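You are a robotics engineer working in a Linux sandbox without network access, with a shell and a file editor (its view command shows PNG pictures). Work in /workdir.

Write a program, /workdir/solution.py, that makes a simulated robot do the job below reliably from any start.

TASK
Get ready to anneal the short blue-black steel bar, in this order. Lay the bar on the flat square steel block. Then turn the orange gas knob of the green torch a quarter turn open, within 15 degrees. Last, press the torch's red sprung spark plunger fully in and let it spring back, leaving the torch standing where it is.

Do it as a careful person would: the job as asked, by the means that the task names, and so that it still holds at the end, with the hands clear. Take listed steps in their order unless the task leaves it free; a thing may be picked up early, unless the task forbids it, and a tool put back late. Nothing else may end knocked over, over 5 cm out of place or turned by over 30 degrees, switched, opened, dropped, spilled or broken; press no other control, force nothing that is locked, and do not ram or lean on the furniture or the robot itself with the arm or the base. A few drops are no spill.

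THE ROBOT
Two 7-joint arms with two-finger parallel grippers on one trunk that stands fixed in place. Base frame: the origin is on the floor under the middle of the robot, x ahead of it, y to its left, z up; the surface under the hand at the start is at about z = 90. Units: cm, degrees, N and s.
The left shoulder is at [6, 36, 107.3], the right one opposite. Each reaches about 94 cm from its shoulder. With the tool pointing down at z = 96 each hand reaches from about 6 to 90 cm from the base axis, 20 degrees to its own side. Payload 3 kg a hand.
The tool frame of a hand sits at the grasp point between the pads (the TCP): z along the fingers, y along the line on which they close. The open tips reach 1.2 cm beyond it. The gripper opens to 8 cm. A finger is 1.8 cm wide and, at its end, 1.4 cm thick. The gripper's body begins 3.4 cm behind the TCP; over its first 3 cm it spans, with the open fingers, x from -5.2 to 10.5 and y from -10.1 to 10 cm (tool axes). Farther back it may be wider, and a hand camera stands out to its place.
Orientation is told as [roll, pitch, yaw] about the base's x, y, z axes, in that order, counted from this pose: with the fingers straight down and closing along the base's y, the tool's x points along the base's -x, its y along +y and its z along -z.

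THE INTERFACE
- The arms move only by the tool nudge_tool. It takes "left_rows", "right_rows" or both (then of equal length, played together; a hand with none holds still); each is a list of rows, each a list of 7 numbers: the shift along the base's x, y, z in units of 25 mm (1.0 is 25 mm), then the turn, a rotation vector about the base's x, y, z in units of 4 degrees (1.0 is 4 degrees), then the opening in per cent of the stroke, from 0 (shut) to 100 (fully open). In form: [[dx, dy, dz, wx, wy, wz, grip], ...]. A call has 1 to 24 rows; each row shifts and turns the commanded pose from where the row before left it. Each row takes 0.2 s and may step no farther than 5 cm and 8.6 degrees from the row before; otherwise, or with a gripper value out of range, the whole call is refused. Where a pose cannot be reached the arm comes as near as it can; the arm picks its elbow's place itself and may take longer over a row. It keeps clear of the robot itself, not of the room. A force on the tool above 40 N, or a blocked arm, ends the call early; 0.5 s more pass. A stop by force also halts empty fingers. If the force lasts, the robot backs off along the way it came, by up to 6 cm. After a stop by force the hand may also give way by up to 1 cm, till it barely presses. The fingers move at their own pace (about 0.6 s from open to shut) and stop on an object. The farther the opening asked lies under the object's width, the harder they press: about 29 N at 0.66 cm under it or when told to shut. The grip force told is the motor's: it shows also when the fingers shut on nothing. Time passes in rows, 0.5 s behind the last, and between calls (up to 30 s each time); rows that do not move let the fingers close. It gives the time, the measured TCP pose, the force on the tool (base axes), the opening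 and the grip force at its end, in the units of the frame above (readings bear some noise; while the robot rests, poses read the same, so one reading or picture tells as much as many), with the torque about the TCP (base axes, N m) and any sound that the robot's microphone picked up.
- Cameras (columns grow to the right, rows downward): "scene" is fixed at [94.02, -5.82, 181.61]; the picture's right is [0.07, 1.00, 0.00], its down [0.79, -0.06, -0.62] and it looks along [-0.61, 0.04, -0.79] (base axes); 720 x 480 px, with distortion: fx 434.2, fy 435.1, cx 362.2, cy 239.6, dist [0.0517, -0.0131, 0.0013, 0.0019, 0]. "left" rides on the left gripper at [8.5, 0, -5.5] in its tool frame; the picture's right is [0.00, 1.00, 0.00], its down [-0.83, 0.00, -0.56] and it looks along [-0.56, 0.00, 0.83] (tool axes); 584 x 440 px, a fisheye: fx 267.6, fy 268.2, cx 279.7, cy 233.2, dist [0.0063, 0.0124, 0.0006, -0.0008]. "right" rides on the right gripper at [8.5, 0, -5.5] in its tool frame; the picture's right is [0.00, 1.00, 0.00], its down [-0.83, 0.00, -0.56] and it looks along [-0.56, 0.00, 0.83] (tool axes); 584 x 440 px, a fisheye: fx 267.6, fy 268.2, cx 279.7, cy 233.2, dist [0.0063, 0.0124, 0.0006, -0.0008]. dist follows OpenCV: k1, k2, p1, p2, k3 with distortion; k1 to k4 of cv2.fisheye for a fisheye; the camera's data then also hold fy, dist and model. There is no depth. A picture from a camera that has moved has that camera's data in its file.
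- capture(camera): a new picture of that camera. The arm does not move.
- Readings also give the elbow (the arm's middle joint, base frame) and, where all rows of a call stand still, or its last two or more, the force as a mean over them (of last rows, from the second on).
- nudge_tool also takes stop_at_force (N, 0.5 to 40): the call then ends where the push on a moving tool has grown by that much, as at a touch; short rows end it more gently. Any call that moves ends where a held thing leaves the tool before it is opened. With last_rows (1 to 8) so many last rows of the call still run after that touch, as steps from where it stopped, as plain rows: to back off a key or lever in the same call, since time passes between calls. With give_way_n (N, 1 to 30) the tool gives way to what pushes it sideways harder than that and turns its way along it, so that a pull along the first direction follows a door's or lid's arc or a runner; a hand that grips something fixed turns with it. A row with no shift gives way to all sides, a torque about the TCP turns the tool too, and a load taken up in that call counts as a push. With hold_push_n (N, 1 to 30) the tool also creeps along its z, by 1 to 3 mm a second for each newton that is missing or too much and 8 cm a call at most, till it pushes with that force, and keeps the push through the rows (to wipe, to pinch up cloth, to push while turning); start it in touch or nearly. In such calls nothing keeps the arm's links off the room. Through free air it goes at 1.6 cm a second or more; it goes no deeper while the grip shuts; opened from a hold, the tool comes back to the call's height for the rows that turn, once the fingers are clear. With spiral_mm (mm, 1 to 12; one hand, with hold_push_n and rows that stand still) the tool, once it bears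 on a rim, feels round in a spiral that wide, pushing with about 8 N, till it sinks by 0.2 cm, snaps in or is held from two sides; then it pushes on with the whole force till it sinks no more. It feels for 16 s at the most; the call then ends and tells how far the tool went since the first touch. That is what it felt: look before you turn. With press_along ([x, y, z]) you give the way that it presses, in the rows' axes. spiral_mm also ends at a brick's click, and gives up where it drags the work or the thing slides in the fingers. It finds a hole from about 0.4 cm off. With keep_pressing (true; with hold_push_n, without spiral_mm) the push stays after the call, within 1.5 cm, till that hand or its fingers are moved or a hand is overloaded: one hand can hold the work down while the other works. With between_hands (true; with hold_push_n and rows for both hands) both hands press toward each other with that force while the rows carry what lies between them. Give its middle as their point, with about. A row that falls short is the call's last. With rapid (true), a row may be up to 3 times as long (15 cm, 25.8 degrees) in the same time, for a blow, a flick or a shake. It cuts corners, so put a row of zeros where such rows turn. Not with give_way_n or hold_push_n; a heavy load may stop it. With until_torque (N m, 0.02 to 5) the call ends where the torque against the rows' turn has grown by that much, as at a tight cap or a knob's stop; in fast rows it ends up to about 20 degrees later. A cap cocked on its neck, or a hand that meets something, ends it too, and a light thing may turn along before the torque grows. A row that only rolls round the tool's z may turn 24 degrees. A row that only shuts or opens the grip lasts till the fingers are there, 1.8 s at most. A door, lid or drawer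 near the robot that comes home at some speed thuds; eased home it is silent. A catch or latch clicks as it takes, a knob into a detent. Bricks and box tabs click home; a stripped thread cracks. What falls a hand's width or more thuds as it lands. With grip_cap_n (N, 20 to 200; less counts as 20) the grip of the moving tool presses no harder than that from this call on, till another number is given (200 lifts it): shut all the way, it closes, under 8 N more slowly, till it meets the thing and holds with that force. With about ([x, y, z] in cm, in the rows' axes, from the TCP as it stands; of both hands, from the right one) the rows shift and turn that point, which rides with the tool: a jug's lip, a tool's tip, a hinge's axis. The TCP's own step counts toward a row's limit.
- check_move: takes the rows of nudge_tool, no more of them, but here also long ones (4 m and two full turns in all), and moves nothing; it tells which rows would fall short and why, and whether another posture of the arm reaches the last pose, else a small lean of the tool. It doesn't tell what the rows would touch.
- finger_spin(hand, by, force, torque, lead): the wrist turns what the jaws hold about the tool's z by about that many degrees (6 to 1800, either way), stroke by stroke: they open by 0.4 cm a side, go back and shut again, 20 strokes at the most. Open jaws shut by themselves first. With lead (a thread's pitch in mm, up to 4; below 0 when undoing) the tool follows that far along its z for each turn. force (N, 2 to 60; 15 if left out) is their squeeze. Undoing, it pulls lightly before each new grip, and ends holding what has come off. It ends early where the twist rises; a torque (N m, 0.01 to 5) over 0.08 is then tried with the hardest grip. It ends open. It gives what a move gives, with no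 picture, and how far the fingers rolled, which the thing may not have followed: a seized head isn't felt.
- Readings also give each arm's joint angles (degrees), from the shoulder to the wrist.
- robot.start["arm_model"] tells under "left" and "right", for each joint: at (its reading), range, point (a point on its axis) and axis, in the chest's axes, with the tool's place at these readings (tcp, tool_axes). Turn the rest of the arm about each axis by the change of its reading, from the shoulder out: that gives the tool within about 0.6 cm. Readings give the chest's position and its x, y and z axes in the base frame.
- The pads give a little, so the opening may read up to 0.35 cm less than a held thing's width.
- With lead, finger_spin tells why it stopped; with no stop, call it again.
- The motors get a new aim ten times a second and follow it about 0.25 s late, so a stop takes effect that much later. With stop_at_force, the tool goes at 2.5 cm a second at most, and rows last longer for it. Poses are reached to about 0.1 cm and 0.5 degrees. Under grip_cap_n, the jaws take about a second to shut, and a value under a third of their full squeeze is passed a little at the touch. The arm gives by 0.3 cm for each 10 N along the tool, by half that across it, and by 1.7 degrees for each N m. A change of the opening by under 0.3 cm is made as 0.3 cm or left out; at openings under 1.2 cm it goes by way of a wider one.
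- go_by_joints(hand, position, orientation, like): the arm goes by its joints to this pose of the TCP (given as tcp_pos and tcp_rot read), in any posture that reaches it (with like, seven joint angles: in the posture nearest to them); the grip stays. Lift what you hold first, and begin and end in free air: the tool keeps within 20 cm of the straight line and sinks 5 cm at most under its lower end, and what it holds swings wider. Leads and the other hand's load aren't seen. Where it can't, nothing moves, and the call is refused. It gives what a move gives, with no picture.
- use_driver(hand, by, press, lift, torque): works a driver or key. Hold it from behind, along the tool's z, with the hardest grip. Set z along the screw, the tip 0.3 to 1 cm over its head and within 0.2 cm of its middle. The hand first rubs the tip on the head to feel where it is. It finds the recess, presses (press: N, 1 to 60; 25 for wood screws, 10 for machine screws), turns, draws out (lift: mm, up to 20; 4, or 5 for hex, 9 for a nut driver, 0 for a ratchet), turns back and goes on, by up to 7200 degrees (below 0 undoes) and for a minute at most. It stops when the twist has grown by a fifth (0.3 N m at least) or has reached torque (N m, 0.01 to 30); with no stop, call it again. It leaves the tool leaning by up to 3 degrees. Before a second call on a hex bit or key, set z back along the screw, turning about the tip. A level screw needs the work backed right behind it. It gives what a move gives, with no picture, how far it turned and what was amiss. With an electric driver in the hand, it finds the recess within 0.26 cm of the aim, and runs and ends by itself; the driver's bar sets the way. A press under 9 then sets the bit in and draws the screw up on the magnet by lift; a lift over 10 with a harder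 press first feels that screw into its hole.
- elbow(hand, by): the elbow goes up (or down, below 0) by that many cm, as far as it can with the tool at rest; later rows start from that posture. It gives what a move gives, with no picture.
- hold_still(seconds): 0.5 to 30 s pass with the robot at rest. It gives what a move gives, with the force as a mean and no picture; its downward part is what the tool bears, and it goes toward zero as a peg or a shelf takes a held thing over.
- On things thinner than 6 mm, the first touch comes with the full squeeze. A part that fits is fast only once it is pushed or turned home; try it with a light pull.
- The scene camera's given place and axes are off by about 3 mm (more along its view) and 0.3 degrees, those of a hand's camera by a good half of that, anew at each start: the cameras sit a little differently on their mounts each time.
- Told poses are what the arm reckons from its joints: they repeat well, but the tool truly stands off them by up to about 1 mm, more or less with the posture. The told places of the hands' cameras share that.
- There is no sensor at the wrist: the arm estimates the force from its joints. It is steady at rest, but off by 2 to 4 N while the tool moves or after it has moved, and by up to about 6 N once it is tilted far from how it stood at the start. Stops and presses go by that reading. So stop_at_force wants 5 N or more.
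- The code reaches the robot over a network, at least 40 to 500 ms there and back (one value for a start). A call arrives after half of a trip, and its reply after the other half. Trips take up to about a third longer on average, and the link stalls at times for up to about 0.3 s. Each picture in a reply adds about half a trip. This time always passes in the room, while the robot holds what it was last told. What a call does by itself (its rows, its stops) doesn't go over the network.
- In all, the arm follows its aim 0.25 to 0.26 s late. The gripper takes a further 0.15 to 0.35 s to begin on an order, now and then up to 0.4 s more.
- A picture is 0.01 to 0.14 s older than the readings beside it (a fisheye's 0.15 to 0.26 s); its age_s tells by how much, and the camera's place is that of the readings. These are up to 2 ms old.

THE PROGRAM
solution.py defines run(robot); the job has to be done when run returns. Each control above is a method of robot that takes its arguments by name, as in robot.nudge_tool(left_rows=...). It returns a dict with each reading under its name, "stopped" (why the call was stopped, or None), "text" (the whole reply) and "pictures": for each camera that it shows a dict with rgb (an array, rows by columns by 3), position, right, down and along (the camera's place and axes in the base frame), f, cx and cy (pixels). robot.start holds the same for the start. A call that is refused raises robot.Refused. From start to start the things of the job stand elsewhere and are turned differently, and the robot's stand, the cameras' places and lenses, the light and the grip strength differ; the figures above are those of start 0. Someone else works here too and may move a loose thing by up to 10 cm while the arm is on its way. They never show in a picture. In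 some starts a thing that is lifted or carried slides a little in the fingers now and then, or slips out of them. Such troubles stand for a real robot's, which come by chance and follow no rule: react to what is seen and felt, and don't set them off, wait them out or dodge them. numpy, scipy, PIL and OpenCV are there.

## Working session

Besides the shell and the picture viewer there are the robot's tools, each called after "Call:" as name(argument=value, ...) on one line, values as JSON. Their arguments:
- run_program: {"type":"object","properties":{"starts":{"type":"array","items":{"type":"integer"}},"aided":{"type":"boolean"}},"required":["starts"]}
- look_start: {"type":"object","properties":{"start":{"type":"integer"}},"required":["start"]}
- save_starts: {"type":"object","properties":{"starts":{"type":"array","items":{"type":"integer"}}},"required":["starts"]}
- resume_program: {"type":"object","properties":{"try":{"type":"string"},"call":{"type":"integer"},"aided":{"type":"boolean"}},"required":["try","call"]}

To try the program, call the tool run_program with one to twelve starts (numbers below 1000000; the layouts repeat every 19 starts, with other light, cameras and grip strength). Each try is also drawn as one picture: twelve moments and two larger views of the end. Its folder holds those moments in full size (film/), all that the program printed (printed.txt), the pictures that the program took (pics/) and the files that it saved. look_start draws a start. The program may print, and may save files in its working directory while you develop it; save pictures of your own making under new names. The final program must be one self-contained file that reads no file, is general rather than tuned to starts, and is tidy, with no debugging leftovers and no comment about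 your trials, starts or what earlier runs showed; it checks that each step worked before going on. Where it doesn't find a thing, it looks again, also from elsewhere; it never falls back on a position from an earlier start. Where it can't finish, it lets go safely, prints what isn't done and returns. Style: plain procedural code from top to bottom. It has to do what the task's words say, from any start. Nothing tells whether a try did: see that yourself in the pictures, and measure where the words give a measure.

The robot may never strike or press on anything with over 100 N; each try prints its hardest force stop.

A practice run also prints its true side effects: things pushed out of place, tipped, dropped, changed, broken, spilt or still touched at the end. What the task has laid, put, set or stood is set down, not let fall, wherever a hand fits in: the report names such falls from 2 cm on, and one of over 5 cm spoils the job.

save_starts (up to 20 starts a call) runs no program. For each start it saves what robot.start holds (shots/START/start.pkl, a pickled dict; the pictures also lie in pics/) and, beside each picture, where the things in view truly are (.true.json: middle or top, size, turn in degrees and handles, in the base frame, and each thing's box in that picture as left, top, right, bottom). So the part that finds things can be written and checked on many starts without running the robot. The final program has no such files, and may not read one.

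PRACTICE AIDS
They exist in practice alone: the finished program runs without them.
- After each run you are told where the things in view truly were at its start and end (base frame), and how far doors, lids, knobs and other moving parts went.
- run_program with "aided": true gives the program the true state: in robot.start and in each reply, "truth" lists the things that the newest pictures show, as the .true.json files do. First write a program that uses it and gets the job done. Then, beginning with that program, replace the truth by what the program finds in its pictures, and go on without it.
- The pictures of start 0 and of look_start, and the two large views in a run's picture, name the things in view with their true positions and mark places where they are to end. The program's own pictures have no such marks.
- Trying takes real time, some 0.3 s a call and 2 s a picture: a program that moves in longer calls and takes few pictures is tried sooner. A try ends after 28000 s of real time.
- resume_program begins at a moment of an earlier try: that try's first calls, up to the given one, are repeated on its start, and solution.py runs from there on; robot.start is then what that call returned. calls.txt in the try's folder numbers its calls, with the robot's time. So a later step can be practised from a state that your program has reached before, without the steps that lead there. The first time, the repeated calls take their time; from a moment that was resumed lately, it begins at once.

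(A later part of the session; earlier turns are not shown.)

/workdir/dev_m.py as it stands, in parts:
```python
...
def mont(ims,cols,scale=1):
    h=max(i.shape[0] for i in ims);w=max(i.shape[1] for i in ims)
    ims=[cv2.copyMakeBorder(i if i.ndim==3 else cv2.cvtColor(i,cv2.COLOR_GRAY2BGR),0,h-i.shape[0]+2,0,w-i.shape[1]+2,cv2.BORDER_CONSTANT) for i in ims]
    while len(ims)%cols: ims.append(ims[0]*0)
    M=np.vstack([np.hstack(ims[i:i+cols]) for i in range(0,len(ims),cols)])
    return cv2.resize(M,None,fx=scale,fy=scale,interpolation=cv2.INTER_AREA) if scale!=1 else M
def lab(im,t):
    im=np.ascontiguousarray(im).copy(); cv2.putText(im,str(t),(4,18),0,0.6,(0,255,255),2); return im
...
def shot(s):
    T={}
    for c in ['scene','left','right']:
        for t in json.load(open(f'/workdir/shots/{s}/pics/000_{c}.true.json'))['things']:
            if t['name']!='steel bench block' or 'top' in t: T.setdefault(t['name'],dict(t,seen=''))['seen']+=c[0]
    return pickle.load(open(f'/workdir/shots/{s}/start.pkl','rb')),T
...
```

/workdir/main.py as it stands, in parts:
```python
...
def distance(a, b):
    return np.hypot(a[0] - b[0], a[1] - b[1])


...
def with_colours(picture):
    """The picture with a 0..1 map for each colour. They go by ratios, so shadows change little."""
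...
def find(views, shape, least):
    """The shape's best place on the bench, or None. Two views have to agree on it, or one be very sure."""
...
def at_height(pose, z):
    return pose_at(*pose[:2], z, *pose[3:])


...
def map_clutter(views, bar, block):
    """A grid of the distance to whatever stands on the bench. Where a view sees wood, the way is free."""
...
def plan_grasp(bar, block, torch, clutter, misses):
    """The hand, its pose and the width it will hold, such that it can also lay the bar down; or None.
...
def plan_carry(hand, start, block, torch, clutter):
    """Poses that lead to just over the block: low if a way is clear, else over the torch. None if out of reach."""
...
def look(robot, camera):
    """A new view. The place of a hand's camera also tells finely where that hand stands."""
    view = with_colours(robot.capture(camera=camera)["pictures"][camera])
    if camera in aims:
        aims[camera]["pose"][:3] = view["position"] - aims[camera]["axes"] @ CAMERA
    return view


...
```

Call:
run_program(starts=[809995,66469,197209,142870,464845,585971,308933,476020,678979,128873,716563,312377])

```text
start 809995: the program ran to its end; ended at 97 s after 52 calls; force stops 0; side effects: none; picture: runs/025_start809995/film.png
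truly, at the start (base frame, cm): blued steel bar middle [35.9, 31.4, 90.7], turned 14.0 degrees; steel bench block top [62.6, 13.2, 92.0], turned -150.0 degrees; gas knob middle [45.5, -10.0, 105.6], turned to 0.0 degrees (shut 0.0, open 90.0); spark button middle [45.5, -7.3, 102.5], slid to -0.0 (shut 0.0, open 0.5); butane torch middle [45.5, -11.7, 97.2], turned -90.0 degrees; medium doming die middle [61.0, 27.0, 92.6], turned -90.0 degrees; steel bench block middle [62.6, 13.2, 91.0], turned -144.0 degrees; medium ball punch middle [61.0, 46.6, 95.5], turned -90.0 degrees
truly, at the end (base frame, cm): blued steel bar middle [62.6, 13.3, 92.7], turned 59.0 degrees; steel bench block top [62.6, 13.2, 92.0], turned -150.0 degrees; gas knob middle [45.5, -10.1, 105.6], turned to 89.5 degrees (shut 0.0, open 90.0); spark button middle [45.5, -7.3, 102.5], slid to -0.0 (shut 0.0, open 0.5)
truly, parts that move: gas knob turns from 0 (shut) to 90 (open) degrees: 0 at the start, 0 to 89.5 on the way, 89.5 at the end; spark button slides from 0 (shut) to 5 (open) mm: -0 at the start, -0 to 5 on the way, -0 at the end; chain-nose pliers handle turns from 0 (shut) to 28 (open) degrees: 0 at the start, 0 to 0 on the way, 0 at the end
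Done.

start 66469: the program ran to its end; ended at 96 s after 53 calls; force stops 0; side effects: none; picture: runs/025_start66469/film.png
truly, at the start (base frame, cm): blued steel bar middle [49.2, 23.9, 90.7], turned -89.0 degrees; steel bench block top [63.8, 18.6, 92.0], turned 72.0 degrees; gas knob middle [50.5, -5.0, 105.6], turned to 0.0 degrees (shut 0.0, open 90.0); spark button middle [50.5, -2.3, 102.5], slid to -0.0 (shut 0.0, open 0.5)
truly, at the end (base frame, cm): blued steel bar middle [64.0, 18.5, 92.7], turned 62.0 degrees; steel bench block top [63.8, 18.6, 92.0], turned 72.0 degrees; gas knob middle [50.6, -5.1, 105.6], turned to 89.8 degrees (shut 0.0, open 90.0); spark button middle [50.6, -2.3, 102.5], slid to -0.0 (shut 0.0, open 0.5)
truly, parts that move: gas knob turns from 0 (shut) to 90 (open) degrees: 0 at the start, 0 to 89.8 on the way, 89.8 at the end; spark button slides from 0 (shut) to 5 (open) mm: -0 at the start, -0 to 5 on the way, -0 at the end; chain-nose pliers handle turns from 0 (shut) to 28 (open) degrees: 0 at the start, 0 to 0 on the way, 0 at the end
Done.

start 197209: the program ran to its end; ended at 97 s after 52 calls; force stops 0; side effects: none; picture: runs/025_start197209/film.png
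truly, at the start (base frame, cm): blued steel bar middle [29.9, 7.8, 90.7], turned 147.0 degrees; steel bench block top [63.0, -9.9, 92.0], turned 113.0 degrees; gas knob middle [40.5, -10.0, 105.6], turned to 0.0 degrees (shut 0.0, open 90.0); spark button middle [40.5, -7.3, 102.5], slid to -0.0 (shut 0.0, open 0.5); butane torch middle [40.5, -11.7, 97.2], turned -90.0 degrees; binding wire spool middle [56.0, -22.5, 92.5], turned -90.0 degrees; silver ring middle [54.3, -31.3, 90.6], turned -90.0 degrees; silver ring middle [53.5, -33.7, 90.6], turned -90.0 degrees; medium doming die middle [56.0, 27.0, 92.6], turned -90.0 degrees; parts dish middle [55.5, -33.0, 90.9], turned -90.0 degrees; silver ring middle [56.7, -31.3, 90.6], turned -90.0 degrees; silver ring middle [55.5, -35.1, 90.6], turned -90.0 degrees; silver ring middle [57.5, -33.6, 90.6], turned -90.0 degrees
truly, at the end (base frame, cm): blued steel bar middle [63.0, -9.8, 92.7], turned -48.0 degrees; steel bench block top [63.0, -9.9, 92.0], turned 113.0 degrees; gas knob middle [40.6, -10.1, 105.6], turned to 88.6 degrees (shut 0.0, open 90.0); spark button middle [40.6, -7.4, 102.5], slid to -0.0 (shut 0.0, open 0.5); medium ball punch middle [56.0, 46.6, 95.5], turned -90.0 degrees; small ball punch middle [56.0, 51.8, 95.3], turned -90.0 degrees
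truly, parts that move: gas knob turns from 0 (shut) to 90 (open) degrees: 0 at the start, 0 to 88.6 on the way, 88.6 at the end; spark button slides from 0 (shut) to 5 (open) mm: -0 at the start, -0 to 5 on the way, -0 at the end; chain-nose pliers handle turns from 0 (shut) to 28 (open) degrees: 0 at the start, 0 to 0 on the way, 0 at the end
Done.

start 142870: the program ran to its end; ended at 104 s after 51 calls; force stops 0; side effects: none; picture: runs/025_start142870/film.png
truly, at the start (base frame, cm): blued steel bar middle [46.2, 26.2, 90.7], turned 98.0 degrees; steel bench block top [72.4, 0.5, 92.0], turned 24.0 degrees; gas knob middle [50.5, -5.0, 105.6], turned to 0.0 degrees (shut 0.0, open 90.0); spark button middle [50.5, -2.3, 102.5], slid to -0.0 (shut 0.0, open 0.5); medium doming die middle [66.0, 32.0, 92.6], turned -90.0 degrees
truly, at the end (base frame, cm): blued steel bar middle [72.3, 0.5, 92.7], turned 24.0 degrees; steel bench block top [72.4, 0.5, 92.0], turned 24.0 degrees; gas knob middle [50.6, -5.2, 105.6], turned to 88.7 degrees (shut 0.0, open 90.0); spark button middle [50.5, -2.4, 102.5], slid to -0.0 (shut 0.0, open 0.5)
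truly, parts that move: gas knob turns from 0 (shut) to 90 (open) degrees: 0 at the start, 0 to 88.7 on the way, 88.7 at the end; spark button slides from 0 (shut) to 5 (open) mm: -0 at the start, -0 to 5 on the way, -0 at the end; chain-nose pliers handle turns from 0 (shut) to 28 (open) degrees: 0 at the start, 0 to 0 on the way, 0 at the end
Done.

start 464845: the program ran to its end; ended at 90 s after 51 calls; force stops 0; side effects: none; picture: runs/025_start464845/film.png
truly, at the start (base frame, cm): blued steel bar middle [41.4, 6.4, 90.7], turned 9.0 degrees; steel bench block top [59.3, 0.2, 92.0], turned 12.0 degrees; gas knob middle [45.5, -10.0, 105.6], turned to 0.0 degrees (shut 0.0, open 90.0); spark button middle [45.5, -7.3, 102.5], slid to -0.0 (shut 0.0, open 0.5); butane torch middle [45.5, -11.7, 97.2], turned -90.0 degrees; medium doming die middle [61.0, 27.0, 92.6], turned -90.0 degrees
truly, at the end (base frame, cm): blued steel bar middle [59.3, 0.0, 92.7], turned -66.0 degrees; steel bench block top [59.3, 0.2, 92.0], turned 12.0 degrees; gas knob middle [45.5, -10.1, 105.6], turned to 89.6 degrees (shut 0.0, open 90.0); spark button middle [45.5, -7.4, 102.5], slid to -0.0 (shut 0.0, open 0.5)
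truly, parts that move: gas knob turns from 0 (shut) to 90 (open) degrees: 0 at the start, 0 to 89.8 on the way, 89.6 at the end; spark button slides from 0 (shut) to 5 (open) mm: -0 at the start, -0 to 5 on the way, -0 at the end; chain-nose pliers handle turns from 0 (shut) to 28 (open) degrees: 0 at the start, 0 to 0 on the way, 0 at the end
Done.

start 585971: the program ran to its end; ended at 105 s after 53 calls; force stops 0; side effects: none; picture: runs/025_start585971/film.png
truly, at the start (base frame, cm): blued steel bar middle [44.4, 17.6, 90.7], turned -138.0 degrees; steel bench block top [72.5, -5.7, 92.0], turned 5.0 degrees; gas knob middle [50.5, -10.0, 105.6], turned to 0.0 degrees (shut 0.0, open 90.0); spark button middle [50.5, -7.3, 102.5], slid to -0.0 (shut 0.0, open 0.5); butane torch middle [50.5, -11.7, 97.2], turned -90.0 degrees; binding wire spool middle [66.0, -22.5, 92.5], turned -90.0 degrees; silver ring middle [64.3, -31.3, 90.6], turned -90.0 degrees; silver ring middle [63.5, -33.7, 90.6], turned -90.0 degrees; silver ring middle [66.7, -31.3, 90.6], turned -90.0 degrees; parts dish middle [65.5, -33.0, 90.9], turned -90.0 degrees; silver ring middle [65.5, -35.1, 90.6], turned -90.0 degrees; silver ring middle [67.5, -33.7, 90.6], turned -90.0 degrees; hand file middle [73.0, -32.5, 91.1], turned -86.0 degrees
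truly, at the end (base frame, cm): blued steel bar middle [72.6, -5.4, 92.7], turned -77.0 degrees; steel bench block top [72.5, -5.7, 92.0], turned 5.0 degrees; gas knob middle [50.5, -10.1, 105.6], turned to 89.8 degrees (shut 0.0, open 90.0); spark button middle [50.6, -7.4, 102.5], slid to -0.0 (shut 0.0, open 0.5)
truly, parts that move: gas knob turns from 0 (shut) to 90 (open) degrees: 0 at the start, 0 to 89.8 on the way, 89.8 at the end; spark button slides from 0 (shut) to 5 (open) mm: -0 at the start, -0 to 5 on the way, -0 at the end; chain-nose pliers handle turns from 0 (shut) to 28 (open) degrees: 0 at the start, 0 to 0 on the way, 0 at the end
Done.

start 308933: the program ran to its end; ended at 97 s after 51 calls; force stops 0; side effects: none; picture: runs/025_start308933/film.png
truly, at the start (base frame, cm): blued steel bar middle [31.0, 26.9, 90.7], turned -78.0 degrees; steel bench block top [54.3, -1.4, 92.0], turned -79.0 degrees; gas knob middle [40.5, -10.0, 105.6], turned to 0.0 degrees (shut 0.0, open 90.0); spark button middle [40.5, -7.3, 102.5], slid to -0.0 (shut 0.0, open 0.5); butane torch middle [40.5, -11.7, 97.2], turned -90.0 degrees; binding wire spool middle [56.0, -22.5, 92.5], turned -90.0 degrees
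truly, at the end (base frame, cm): blued steel bar middle [54.4, -1.5, 92.7], turned -153.0 degrees; steel bench block top [54.3, -1.4, 92.0], turned -79.0 degrees; gas knob middle [40.5, -10.1, 105.6], turned to 89.7 degrees (shut 0.0, open 90.0); spark button middle [40.6, -7.4, 102.5], slid to -0.0 (shut 0.0, open 0.5); medium ball punch middle [56.0, 46.6, 95.5], turned -90.0 degrees; small ball punch middle [56.0, 51.8, 95.3], turned -90.0 degrees
truly, parts that move: gas knob turns from 0 (shut) to 90 (open) degrees: 0 at the start, 0 to 89.7 on the way, 89.7 at the end; spark button slides from 0 (shut) to 5 (open) mm: -0 at the start, -0 to 5 on the way, -0 at the end; chain-nose pliers handle turns from 0 (shut) to 28 (open) degrees: 0 at the start, 0 to 0 on the way, 0 at the end
Done.

start 476020: the program ran to its end; ended at 96 s after 52 calls; force stops 0; side effects: none; picture: runs/025_start476020/film.png
truly, at the start (base frame, cm): blued steel bar middle [49.6, 37.0, 90.7], turned 20.0 degrees; steel bench block top [66.8, 14.1, 92.0], turned 166.0 degrees; gas knob middle [50.5, -5.0, 105.6], turned to 0.0 degrees (shut 0.0, open 90.0); spark button middle [50.5, -2.3, 102.5], slid to -0.0 (shut 0.0, open 0.5); butane torch middle [50.5, -6.7, 97.2], turned -90.0 degrees; binding wire spool middle [66.0, -17.5, 92.5], turned -90.0 degrees
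truly, at the end (base frame, cm): blued steel bar middle [67.0, 14.2, 92.7], turned 79.0 degrees; steel bench block top [66.8, 14.1, 92.0], turned 166.0 degrees; gas knob middle [50.5, -5.1, 105.6], turned to 90.0 degrees (shut 0.0, open 90.0); spark button middle [50.6, -2.4, 102.5], slid to -0.0 (shut 0.0, open 0.5)
truly, parts that move: gas knob turns from 0 (shut) to 90 (open) degrees: 0 at the start, 0 to 90 on the way, 90 at the end; spark button slides from 0 (shut) to 5 (open) mm: -0 at the start, -0 to 5 on the way, -0 at the end; chain-nose pliers handle turns from 0 (shut) to 28 (open) degrees: 0 at the start, 0 to 0 on the way, 0 at the end
Done.

start 678979: the program ran to its end; ended at 91 s after 51 calls; force stops 0; side effects: none; picture: runs/025_start678979/film.png
truly, at the start (base frame, cm): blued steel bar middle [34.3, 9.3, 90.7], turned -10.0 degrees; steel bench block top [62.4, 3.4, 92.0], turned -132.0 degrees; gas knob middle [45.5, -5.0, 105.6], turned to 0.0 degrees (shut 0.0, open 90.0); spark button middle [45.5, -2.3, 102.5], slid to -0.0 (shut 0.0, open 0.5); butane torch middle [45.5, -6.7, 97.2], turned -90.0 degrees; binding wire spool middle [61.0, -17.5, 92.5], turned -90.0 degrees
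truly, at the end (base frame, cm): blued steel bar middle [62.4, 3.1, 92.7], turned -130.0 degrees; steel bench block top [62.4, 3.4, 92.0], turned -132.0 degrees; gas knob middle [45.5, -5.1, 105.6], turned to 89.0 degrees (shut 0.0, open 90.0); spark button middle [45.6, -2.4, 102.5], slid to -0.0 (shut 0.0, open 0.5)
truly, parts that move: gas knob turns from 0 (shut) to 90 (open) degrees: 0 at the start, 0 to 89 on the way, 89 at the end; spark button slides from 0 (shut) to 5 (open) mm: -0 at the start, -0 to 5 on the way, -0 at the end; chain-nose pliers handle turns from 0 (shut) to 28 (open) degrees: 0 at the start, 0 to 0 on the way, 0 at the end
Done.

start 128873: the program ran to its end; ended at 92 s after 51 calls; force stops 0; side effects: none; picture: runs/025_start128873/film.png
truly, at the start (base frame, cm): blued steel bar middle [37.2, -2.0, 90.7], turned 125.0 degrees; steel bench block top [63.6, -11.9, 92.0], turned 69.0 degrees; gas knob middle [45.5, -10.0, 105.6], turned to 0.0 degrees (shut 0.0, open 90.0); spark button middle [45.5, -7.3, 102.5], slid to -0.0 (shut 0.0, open 0.5); butane torch middle [45.5, -11.7, 97.2], turned -90.0 degrees
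truly, at the end (base frame, cm): blued steel bar middle [63.5, -12.1, 92.7], turned 66.0 degrees; steel bench block top [63.6, -11.9, 92.0], turned 69.0 degrees; gas knob middle [45.5, -10.0, 105.6], turned to 88.5 degrees (shut 0.0, open 90.0); spark button middle [45.5, -7.3, 102.5], slid to -0.0 (shut 0.0, open 0.5)
truly, parts that move: gas knob turns from 0 (shut) to 90 (open) degrees: 0 at the start, 0 to 88.5 on the way, 88.5 at the end; spark button slides from 0 (shut) to 5 (open) mm: -0 at the start, -0 to 5 on the way, -0 at the end; chain-nose pliers handle turns from 0 (shut) to 28 (open) degrees: 0 at the start, 0 to 0 on the way, 0 at the end
Done.

start 716563: the program ran to its end; ended at 96 s after 52 calls; force stops 0; side effects: none; picture: runs/025_start716563/film.png
truly, at the start (base frame, cm): blued steel bar middle [44.2, 31.2, 90.7], turned -51.0 degrees; steel bench block top [49.0, 12.4, 92.0], turned 58.0 degrees; gas knob middle [40.5, -10.0, 105.6], turned to 0.0 degrees (shut 0.0, open 90.0); spark button middle [40.5, -7.3, 102.5], slid to -0.0 (shut 0.0, open 0.5); medium ball punch middle [56.0, 46.6, 95.5], turned -90.0 degrees; medium doming die middle [56.0, 27.0, 92.6], turned -90.0 degrees; butane torch middle [40.5, -11.7, 97.2], turned -90.0 degrees; small ball punch middle [56.0, 51.8, 95.3], turned -90.0 degrees; steel bench block middle [49.0, 12.4, 91.0], turned 64.0 degrees
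truly, at the end (base frame, cm): blued steel bar middle [49.2, 12.4, 92.7], turned 69.0 degrees; steel bench block top [49.0, 12.4, 92.0], turned 58.0 degrees; gas knob middle [40.5, -10.1, 105.6], turned to 89.5 degrees (shut 0.0, open 90.0); spark button middle [40.5, -7.4, 102.5], slid to -0.0 (shut 0.0, open 0.5); medium ball punch middle [56.0, 46.6, 95.5], turned -90.0 degrees; small ball punch middle [56.0, 51.8, 95.3], turned -90.0 degrees
truly, parts that move: gas knob turns from 0 (shut) to 90 (open) degrees: 0 at the start, 0 to 89.5 on the way, 89.5 at the end; spark button slides from 0 (shut) to 5 (open) mm: -0 at the start, -0 to 5 on the way, -0 at the end; chain-nose pliers handle turns from 0 (shut) to 28 (open) degrees: 0 at the start, 0 to 0 on the way, 0 at the end
Done.

start 312377: the program ran to its end; ended at 95 s after 51 calls; force stops 0; side effects: none; picture: runs/025_start312377/film.png
truly, at the start (base frame, cm): blued steel bar middle [43.1, 29.0, 90.7], turned 107.0 degrees; steel bench block top [58.0, 8.1, 92.0], turned -16.0 degrees; gas knob middle [45.5, -5.0, 105.6], turned to 0.0 degrees (shut 0.0, open 90.0); spark button middle [45.5, -2.3, 102.5], slid to -0.0 (shut 0.0, open 0.5); butane torch middle [45.5, -6.7, 97.2], turned -90.0 degrees
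truly, at the end (base frame, cm): blued steel bar middle [58.0, 8.0, 92.7], turned 78.0 degrees; steel bench block top [58.0, 8.1, 92.0], turned -16.0 degrees; gas knob middle [45.6, -5.2, 105.6], turned to 88.1 degrees (shut 0.0, open 90.0); spark button middle [45.6, -2.5, 102.5], slid to -0.0 (shut 0.0, open 0.5)
truly, parts that move: gas knob turns from 0 (shut) to 90 (open) degrees: 0 at the start, 0 to 88.1 on the way, 88.1 at the end; spark button slides from 0 (shut) to 5 (open) mm: -0 at the start, -0 to 5 on the way, -0 at the end; chain-nose pliers handle turns from 0 (shut) to 28 (open) degrees: 0 at the start, 0 to 0 on the way, 0 at the end
Done.
```

```bash
cd /workdir && cat > dev_r.py <<'E'
from dev_m import *
import main as M,collections
from multiprocessing import Pool
np.set_printoptions(precision=0,suppress=True)
ds=sorted(glob.glob('runs/02[45]_*'))
cv2.imwrite('v/m.png',mont([lab(cv2.resize(cv2.imread(sorted(glob.glob(d+'/film/*'))[-1]),(330,220),interpolation=cv2.INTER_AREA),d[14:]) for d in ds],6))
TT=[shot(s)[1] for s in range(19)]
REL=np.array([np.r_[T['blued steel bar']['centre'][:2],T['steel bench block']['top'][:2]]-np.tile(T['gas knob']['centre'][:2],2) for T in TT])
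def f(s):
    S,T=shot(s);vs=[M.with_colours(p) for p in S['pictures'].values()];g=np.random.default_rng(s);out=[]
    blk,torch,bar=M.find(vs,M.BLOCK,.68),M.find(vs,M.TORCH,.5),M.find(vs,M.BAR,.65)
    M.BLOCK_HEIGHT=0;c=M.map_clutter(vs,bar,blk);M.BLOCK_HEIGHT=2.
    while len(out)<20:
        r=g.uniform(REL.min(0)-2,REL.max(0)+2)
        b,k=np.r_[torch[:2]+r[:2],90,g.uniform(0,360)],np.r_[torch[:2]+r[2:],90,g.uniform(0,360)]
        if M.distance(b,k)<13 or M.distance(b,torch)<10 or M.distance(k,torch)<13: continue
        p=M.plan_grasp(b,k,torch,c,[])
        w=None if p is None else M.plan_carry(p[0],M.at_height(p[1],M.CARRY_HEIGHT),k,torch,c)
        out.append(f'nograsp {b} {k} {torch}' if p is None else f'nocarry {b} {k} {torch}' if w is None else 'low' if len(w)==2 else 'high')
    return out
print(collections.Counter(sum(Pool(6).map(f,range(19)),[])))
E
python dev_r.py; cmp main.py solution.py && cmp solution.py runs/025_start312377/solution.py && echo same
```

```text
Counter({'low': 376, 'high': 4})
same
```

View /workdir/v/m.png

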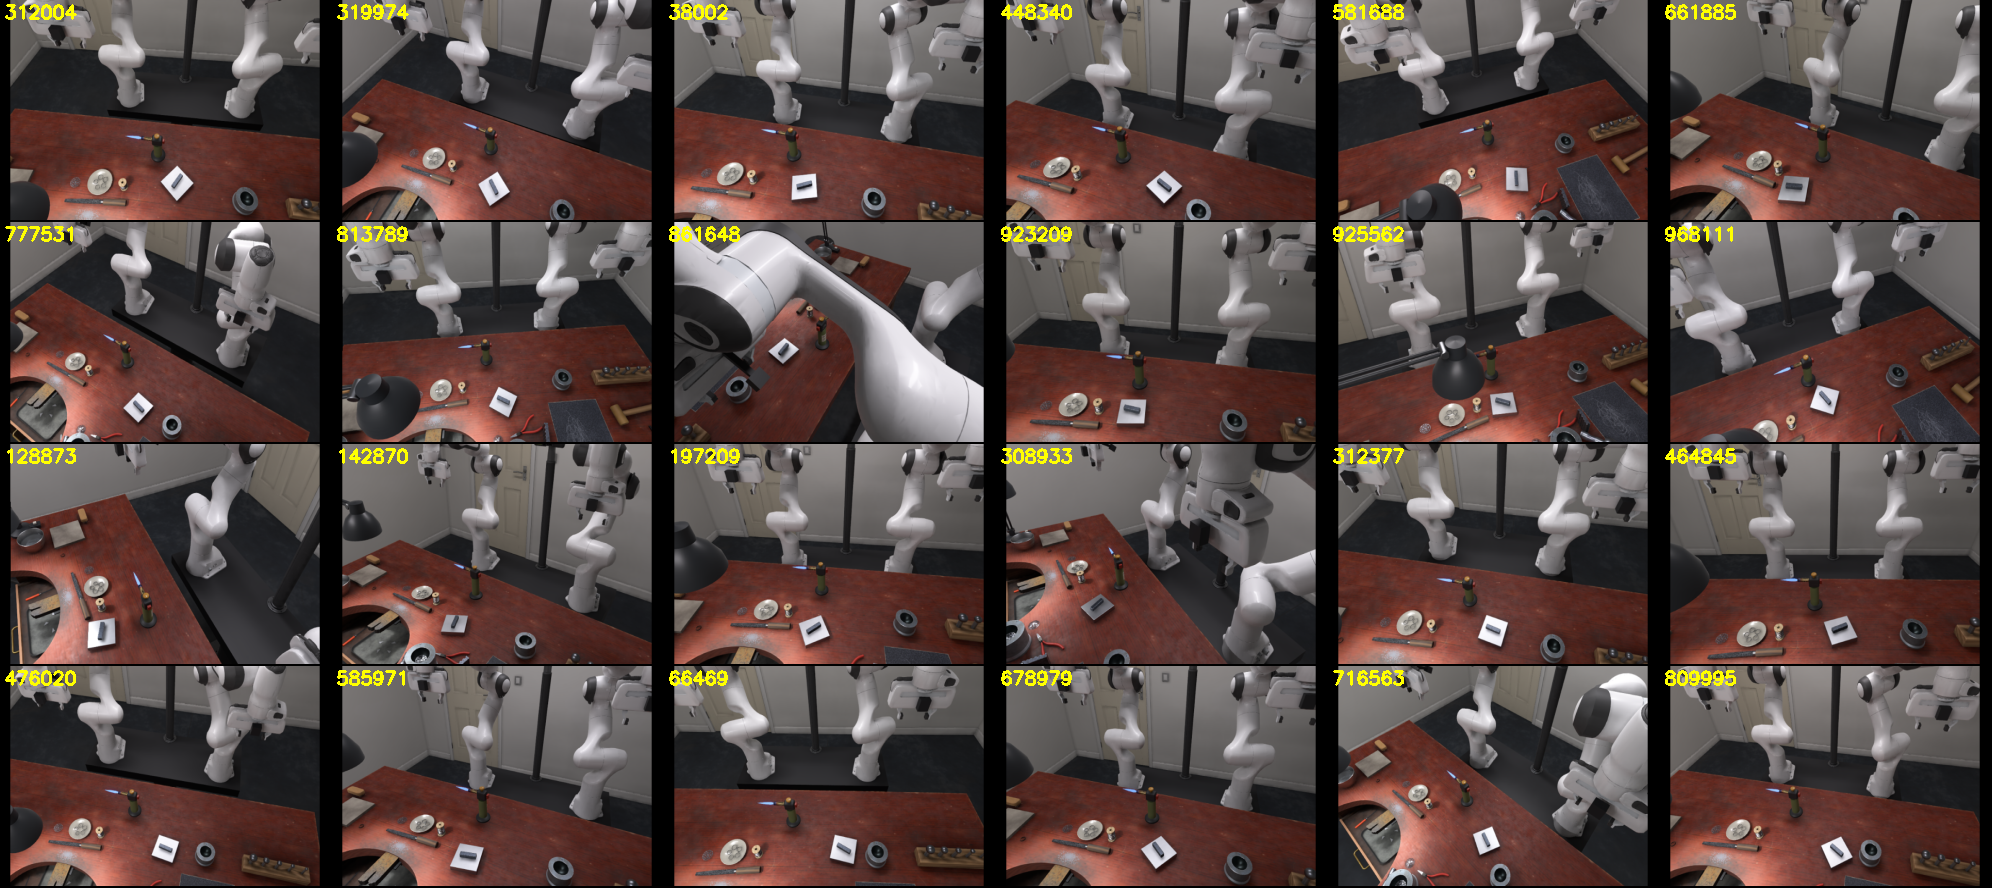

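View /workdir/runs/025_start585971/film.png

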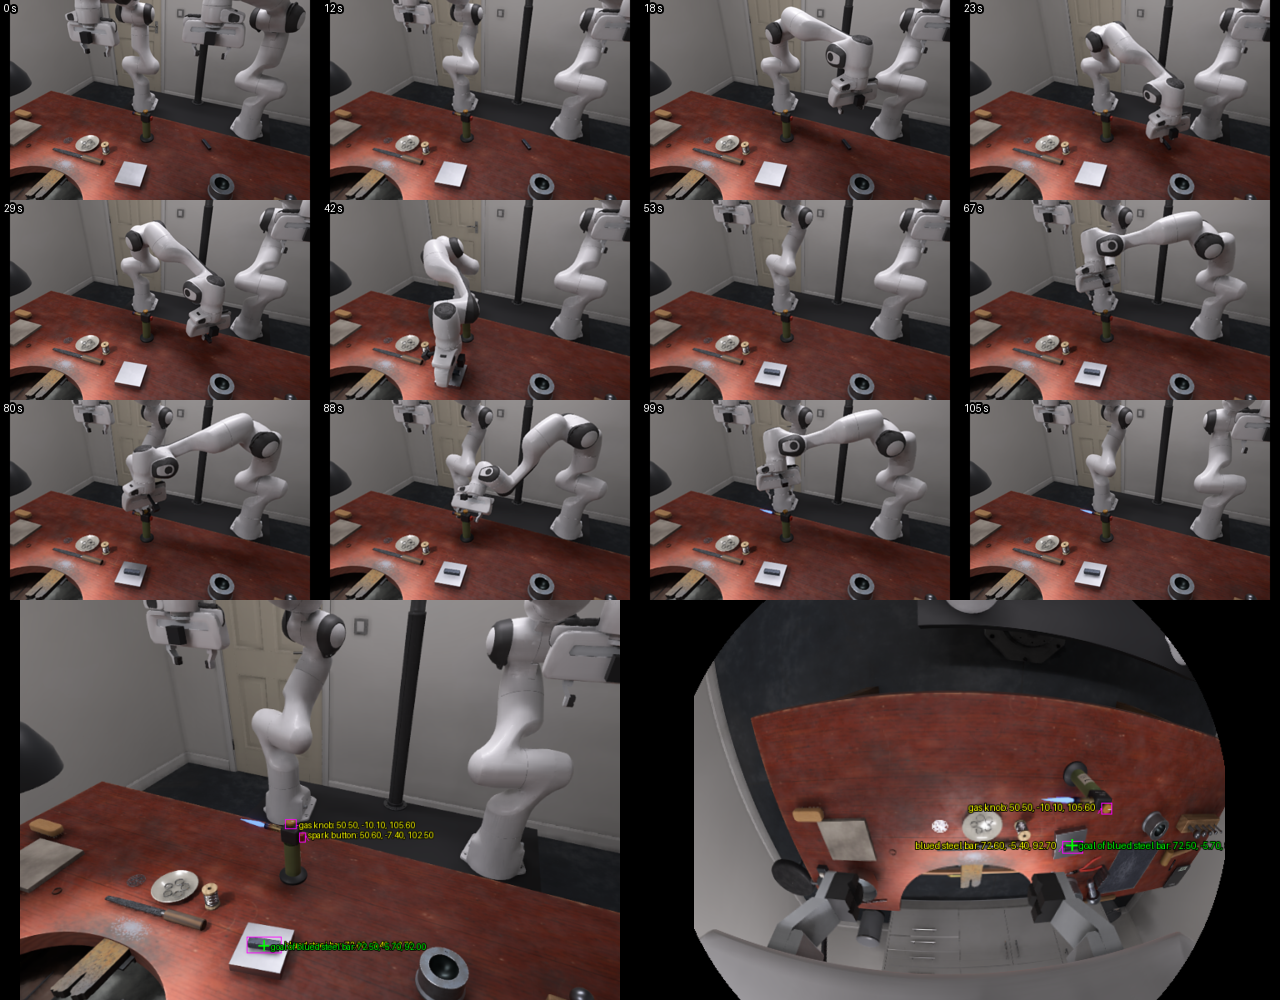

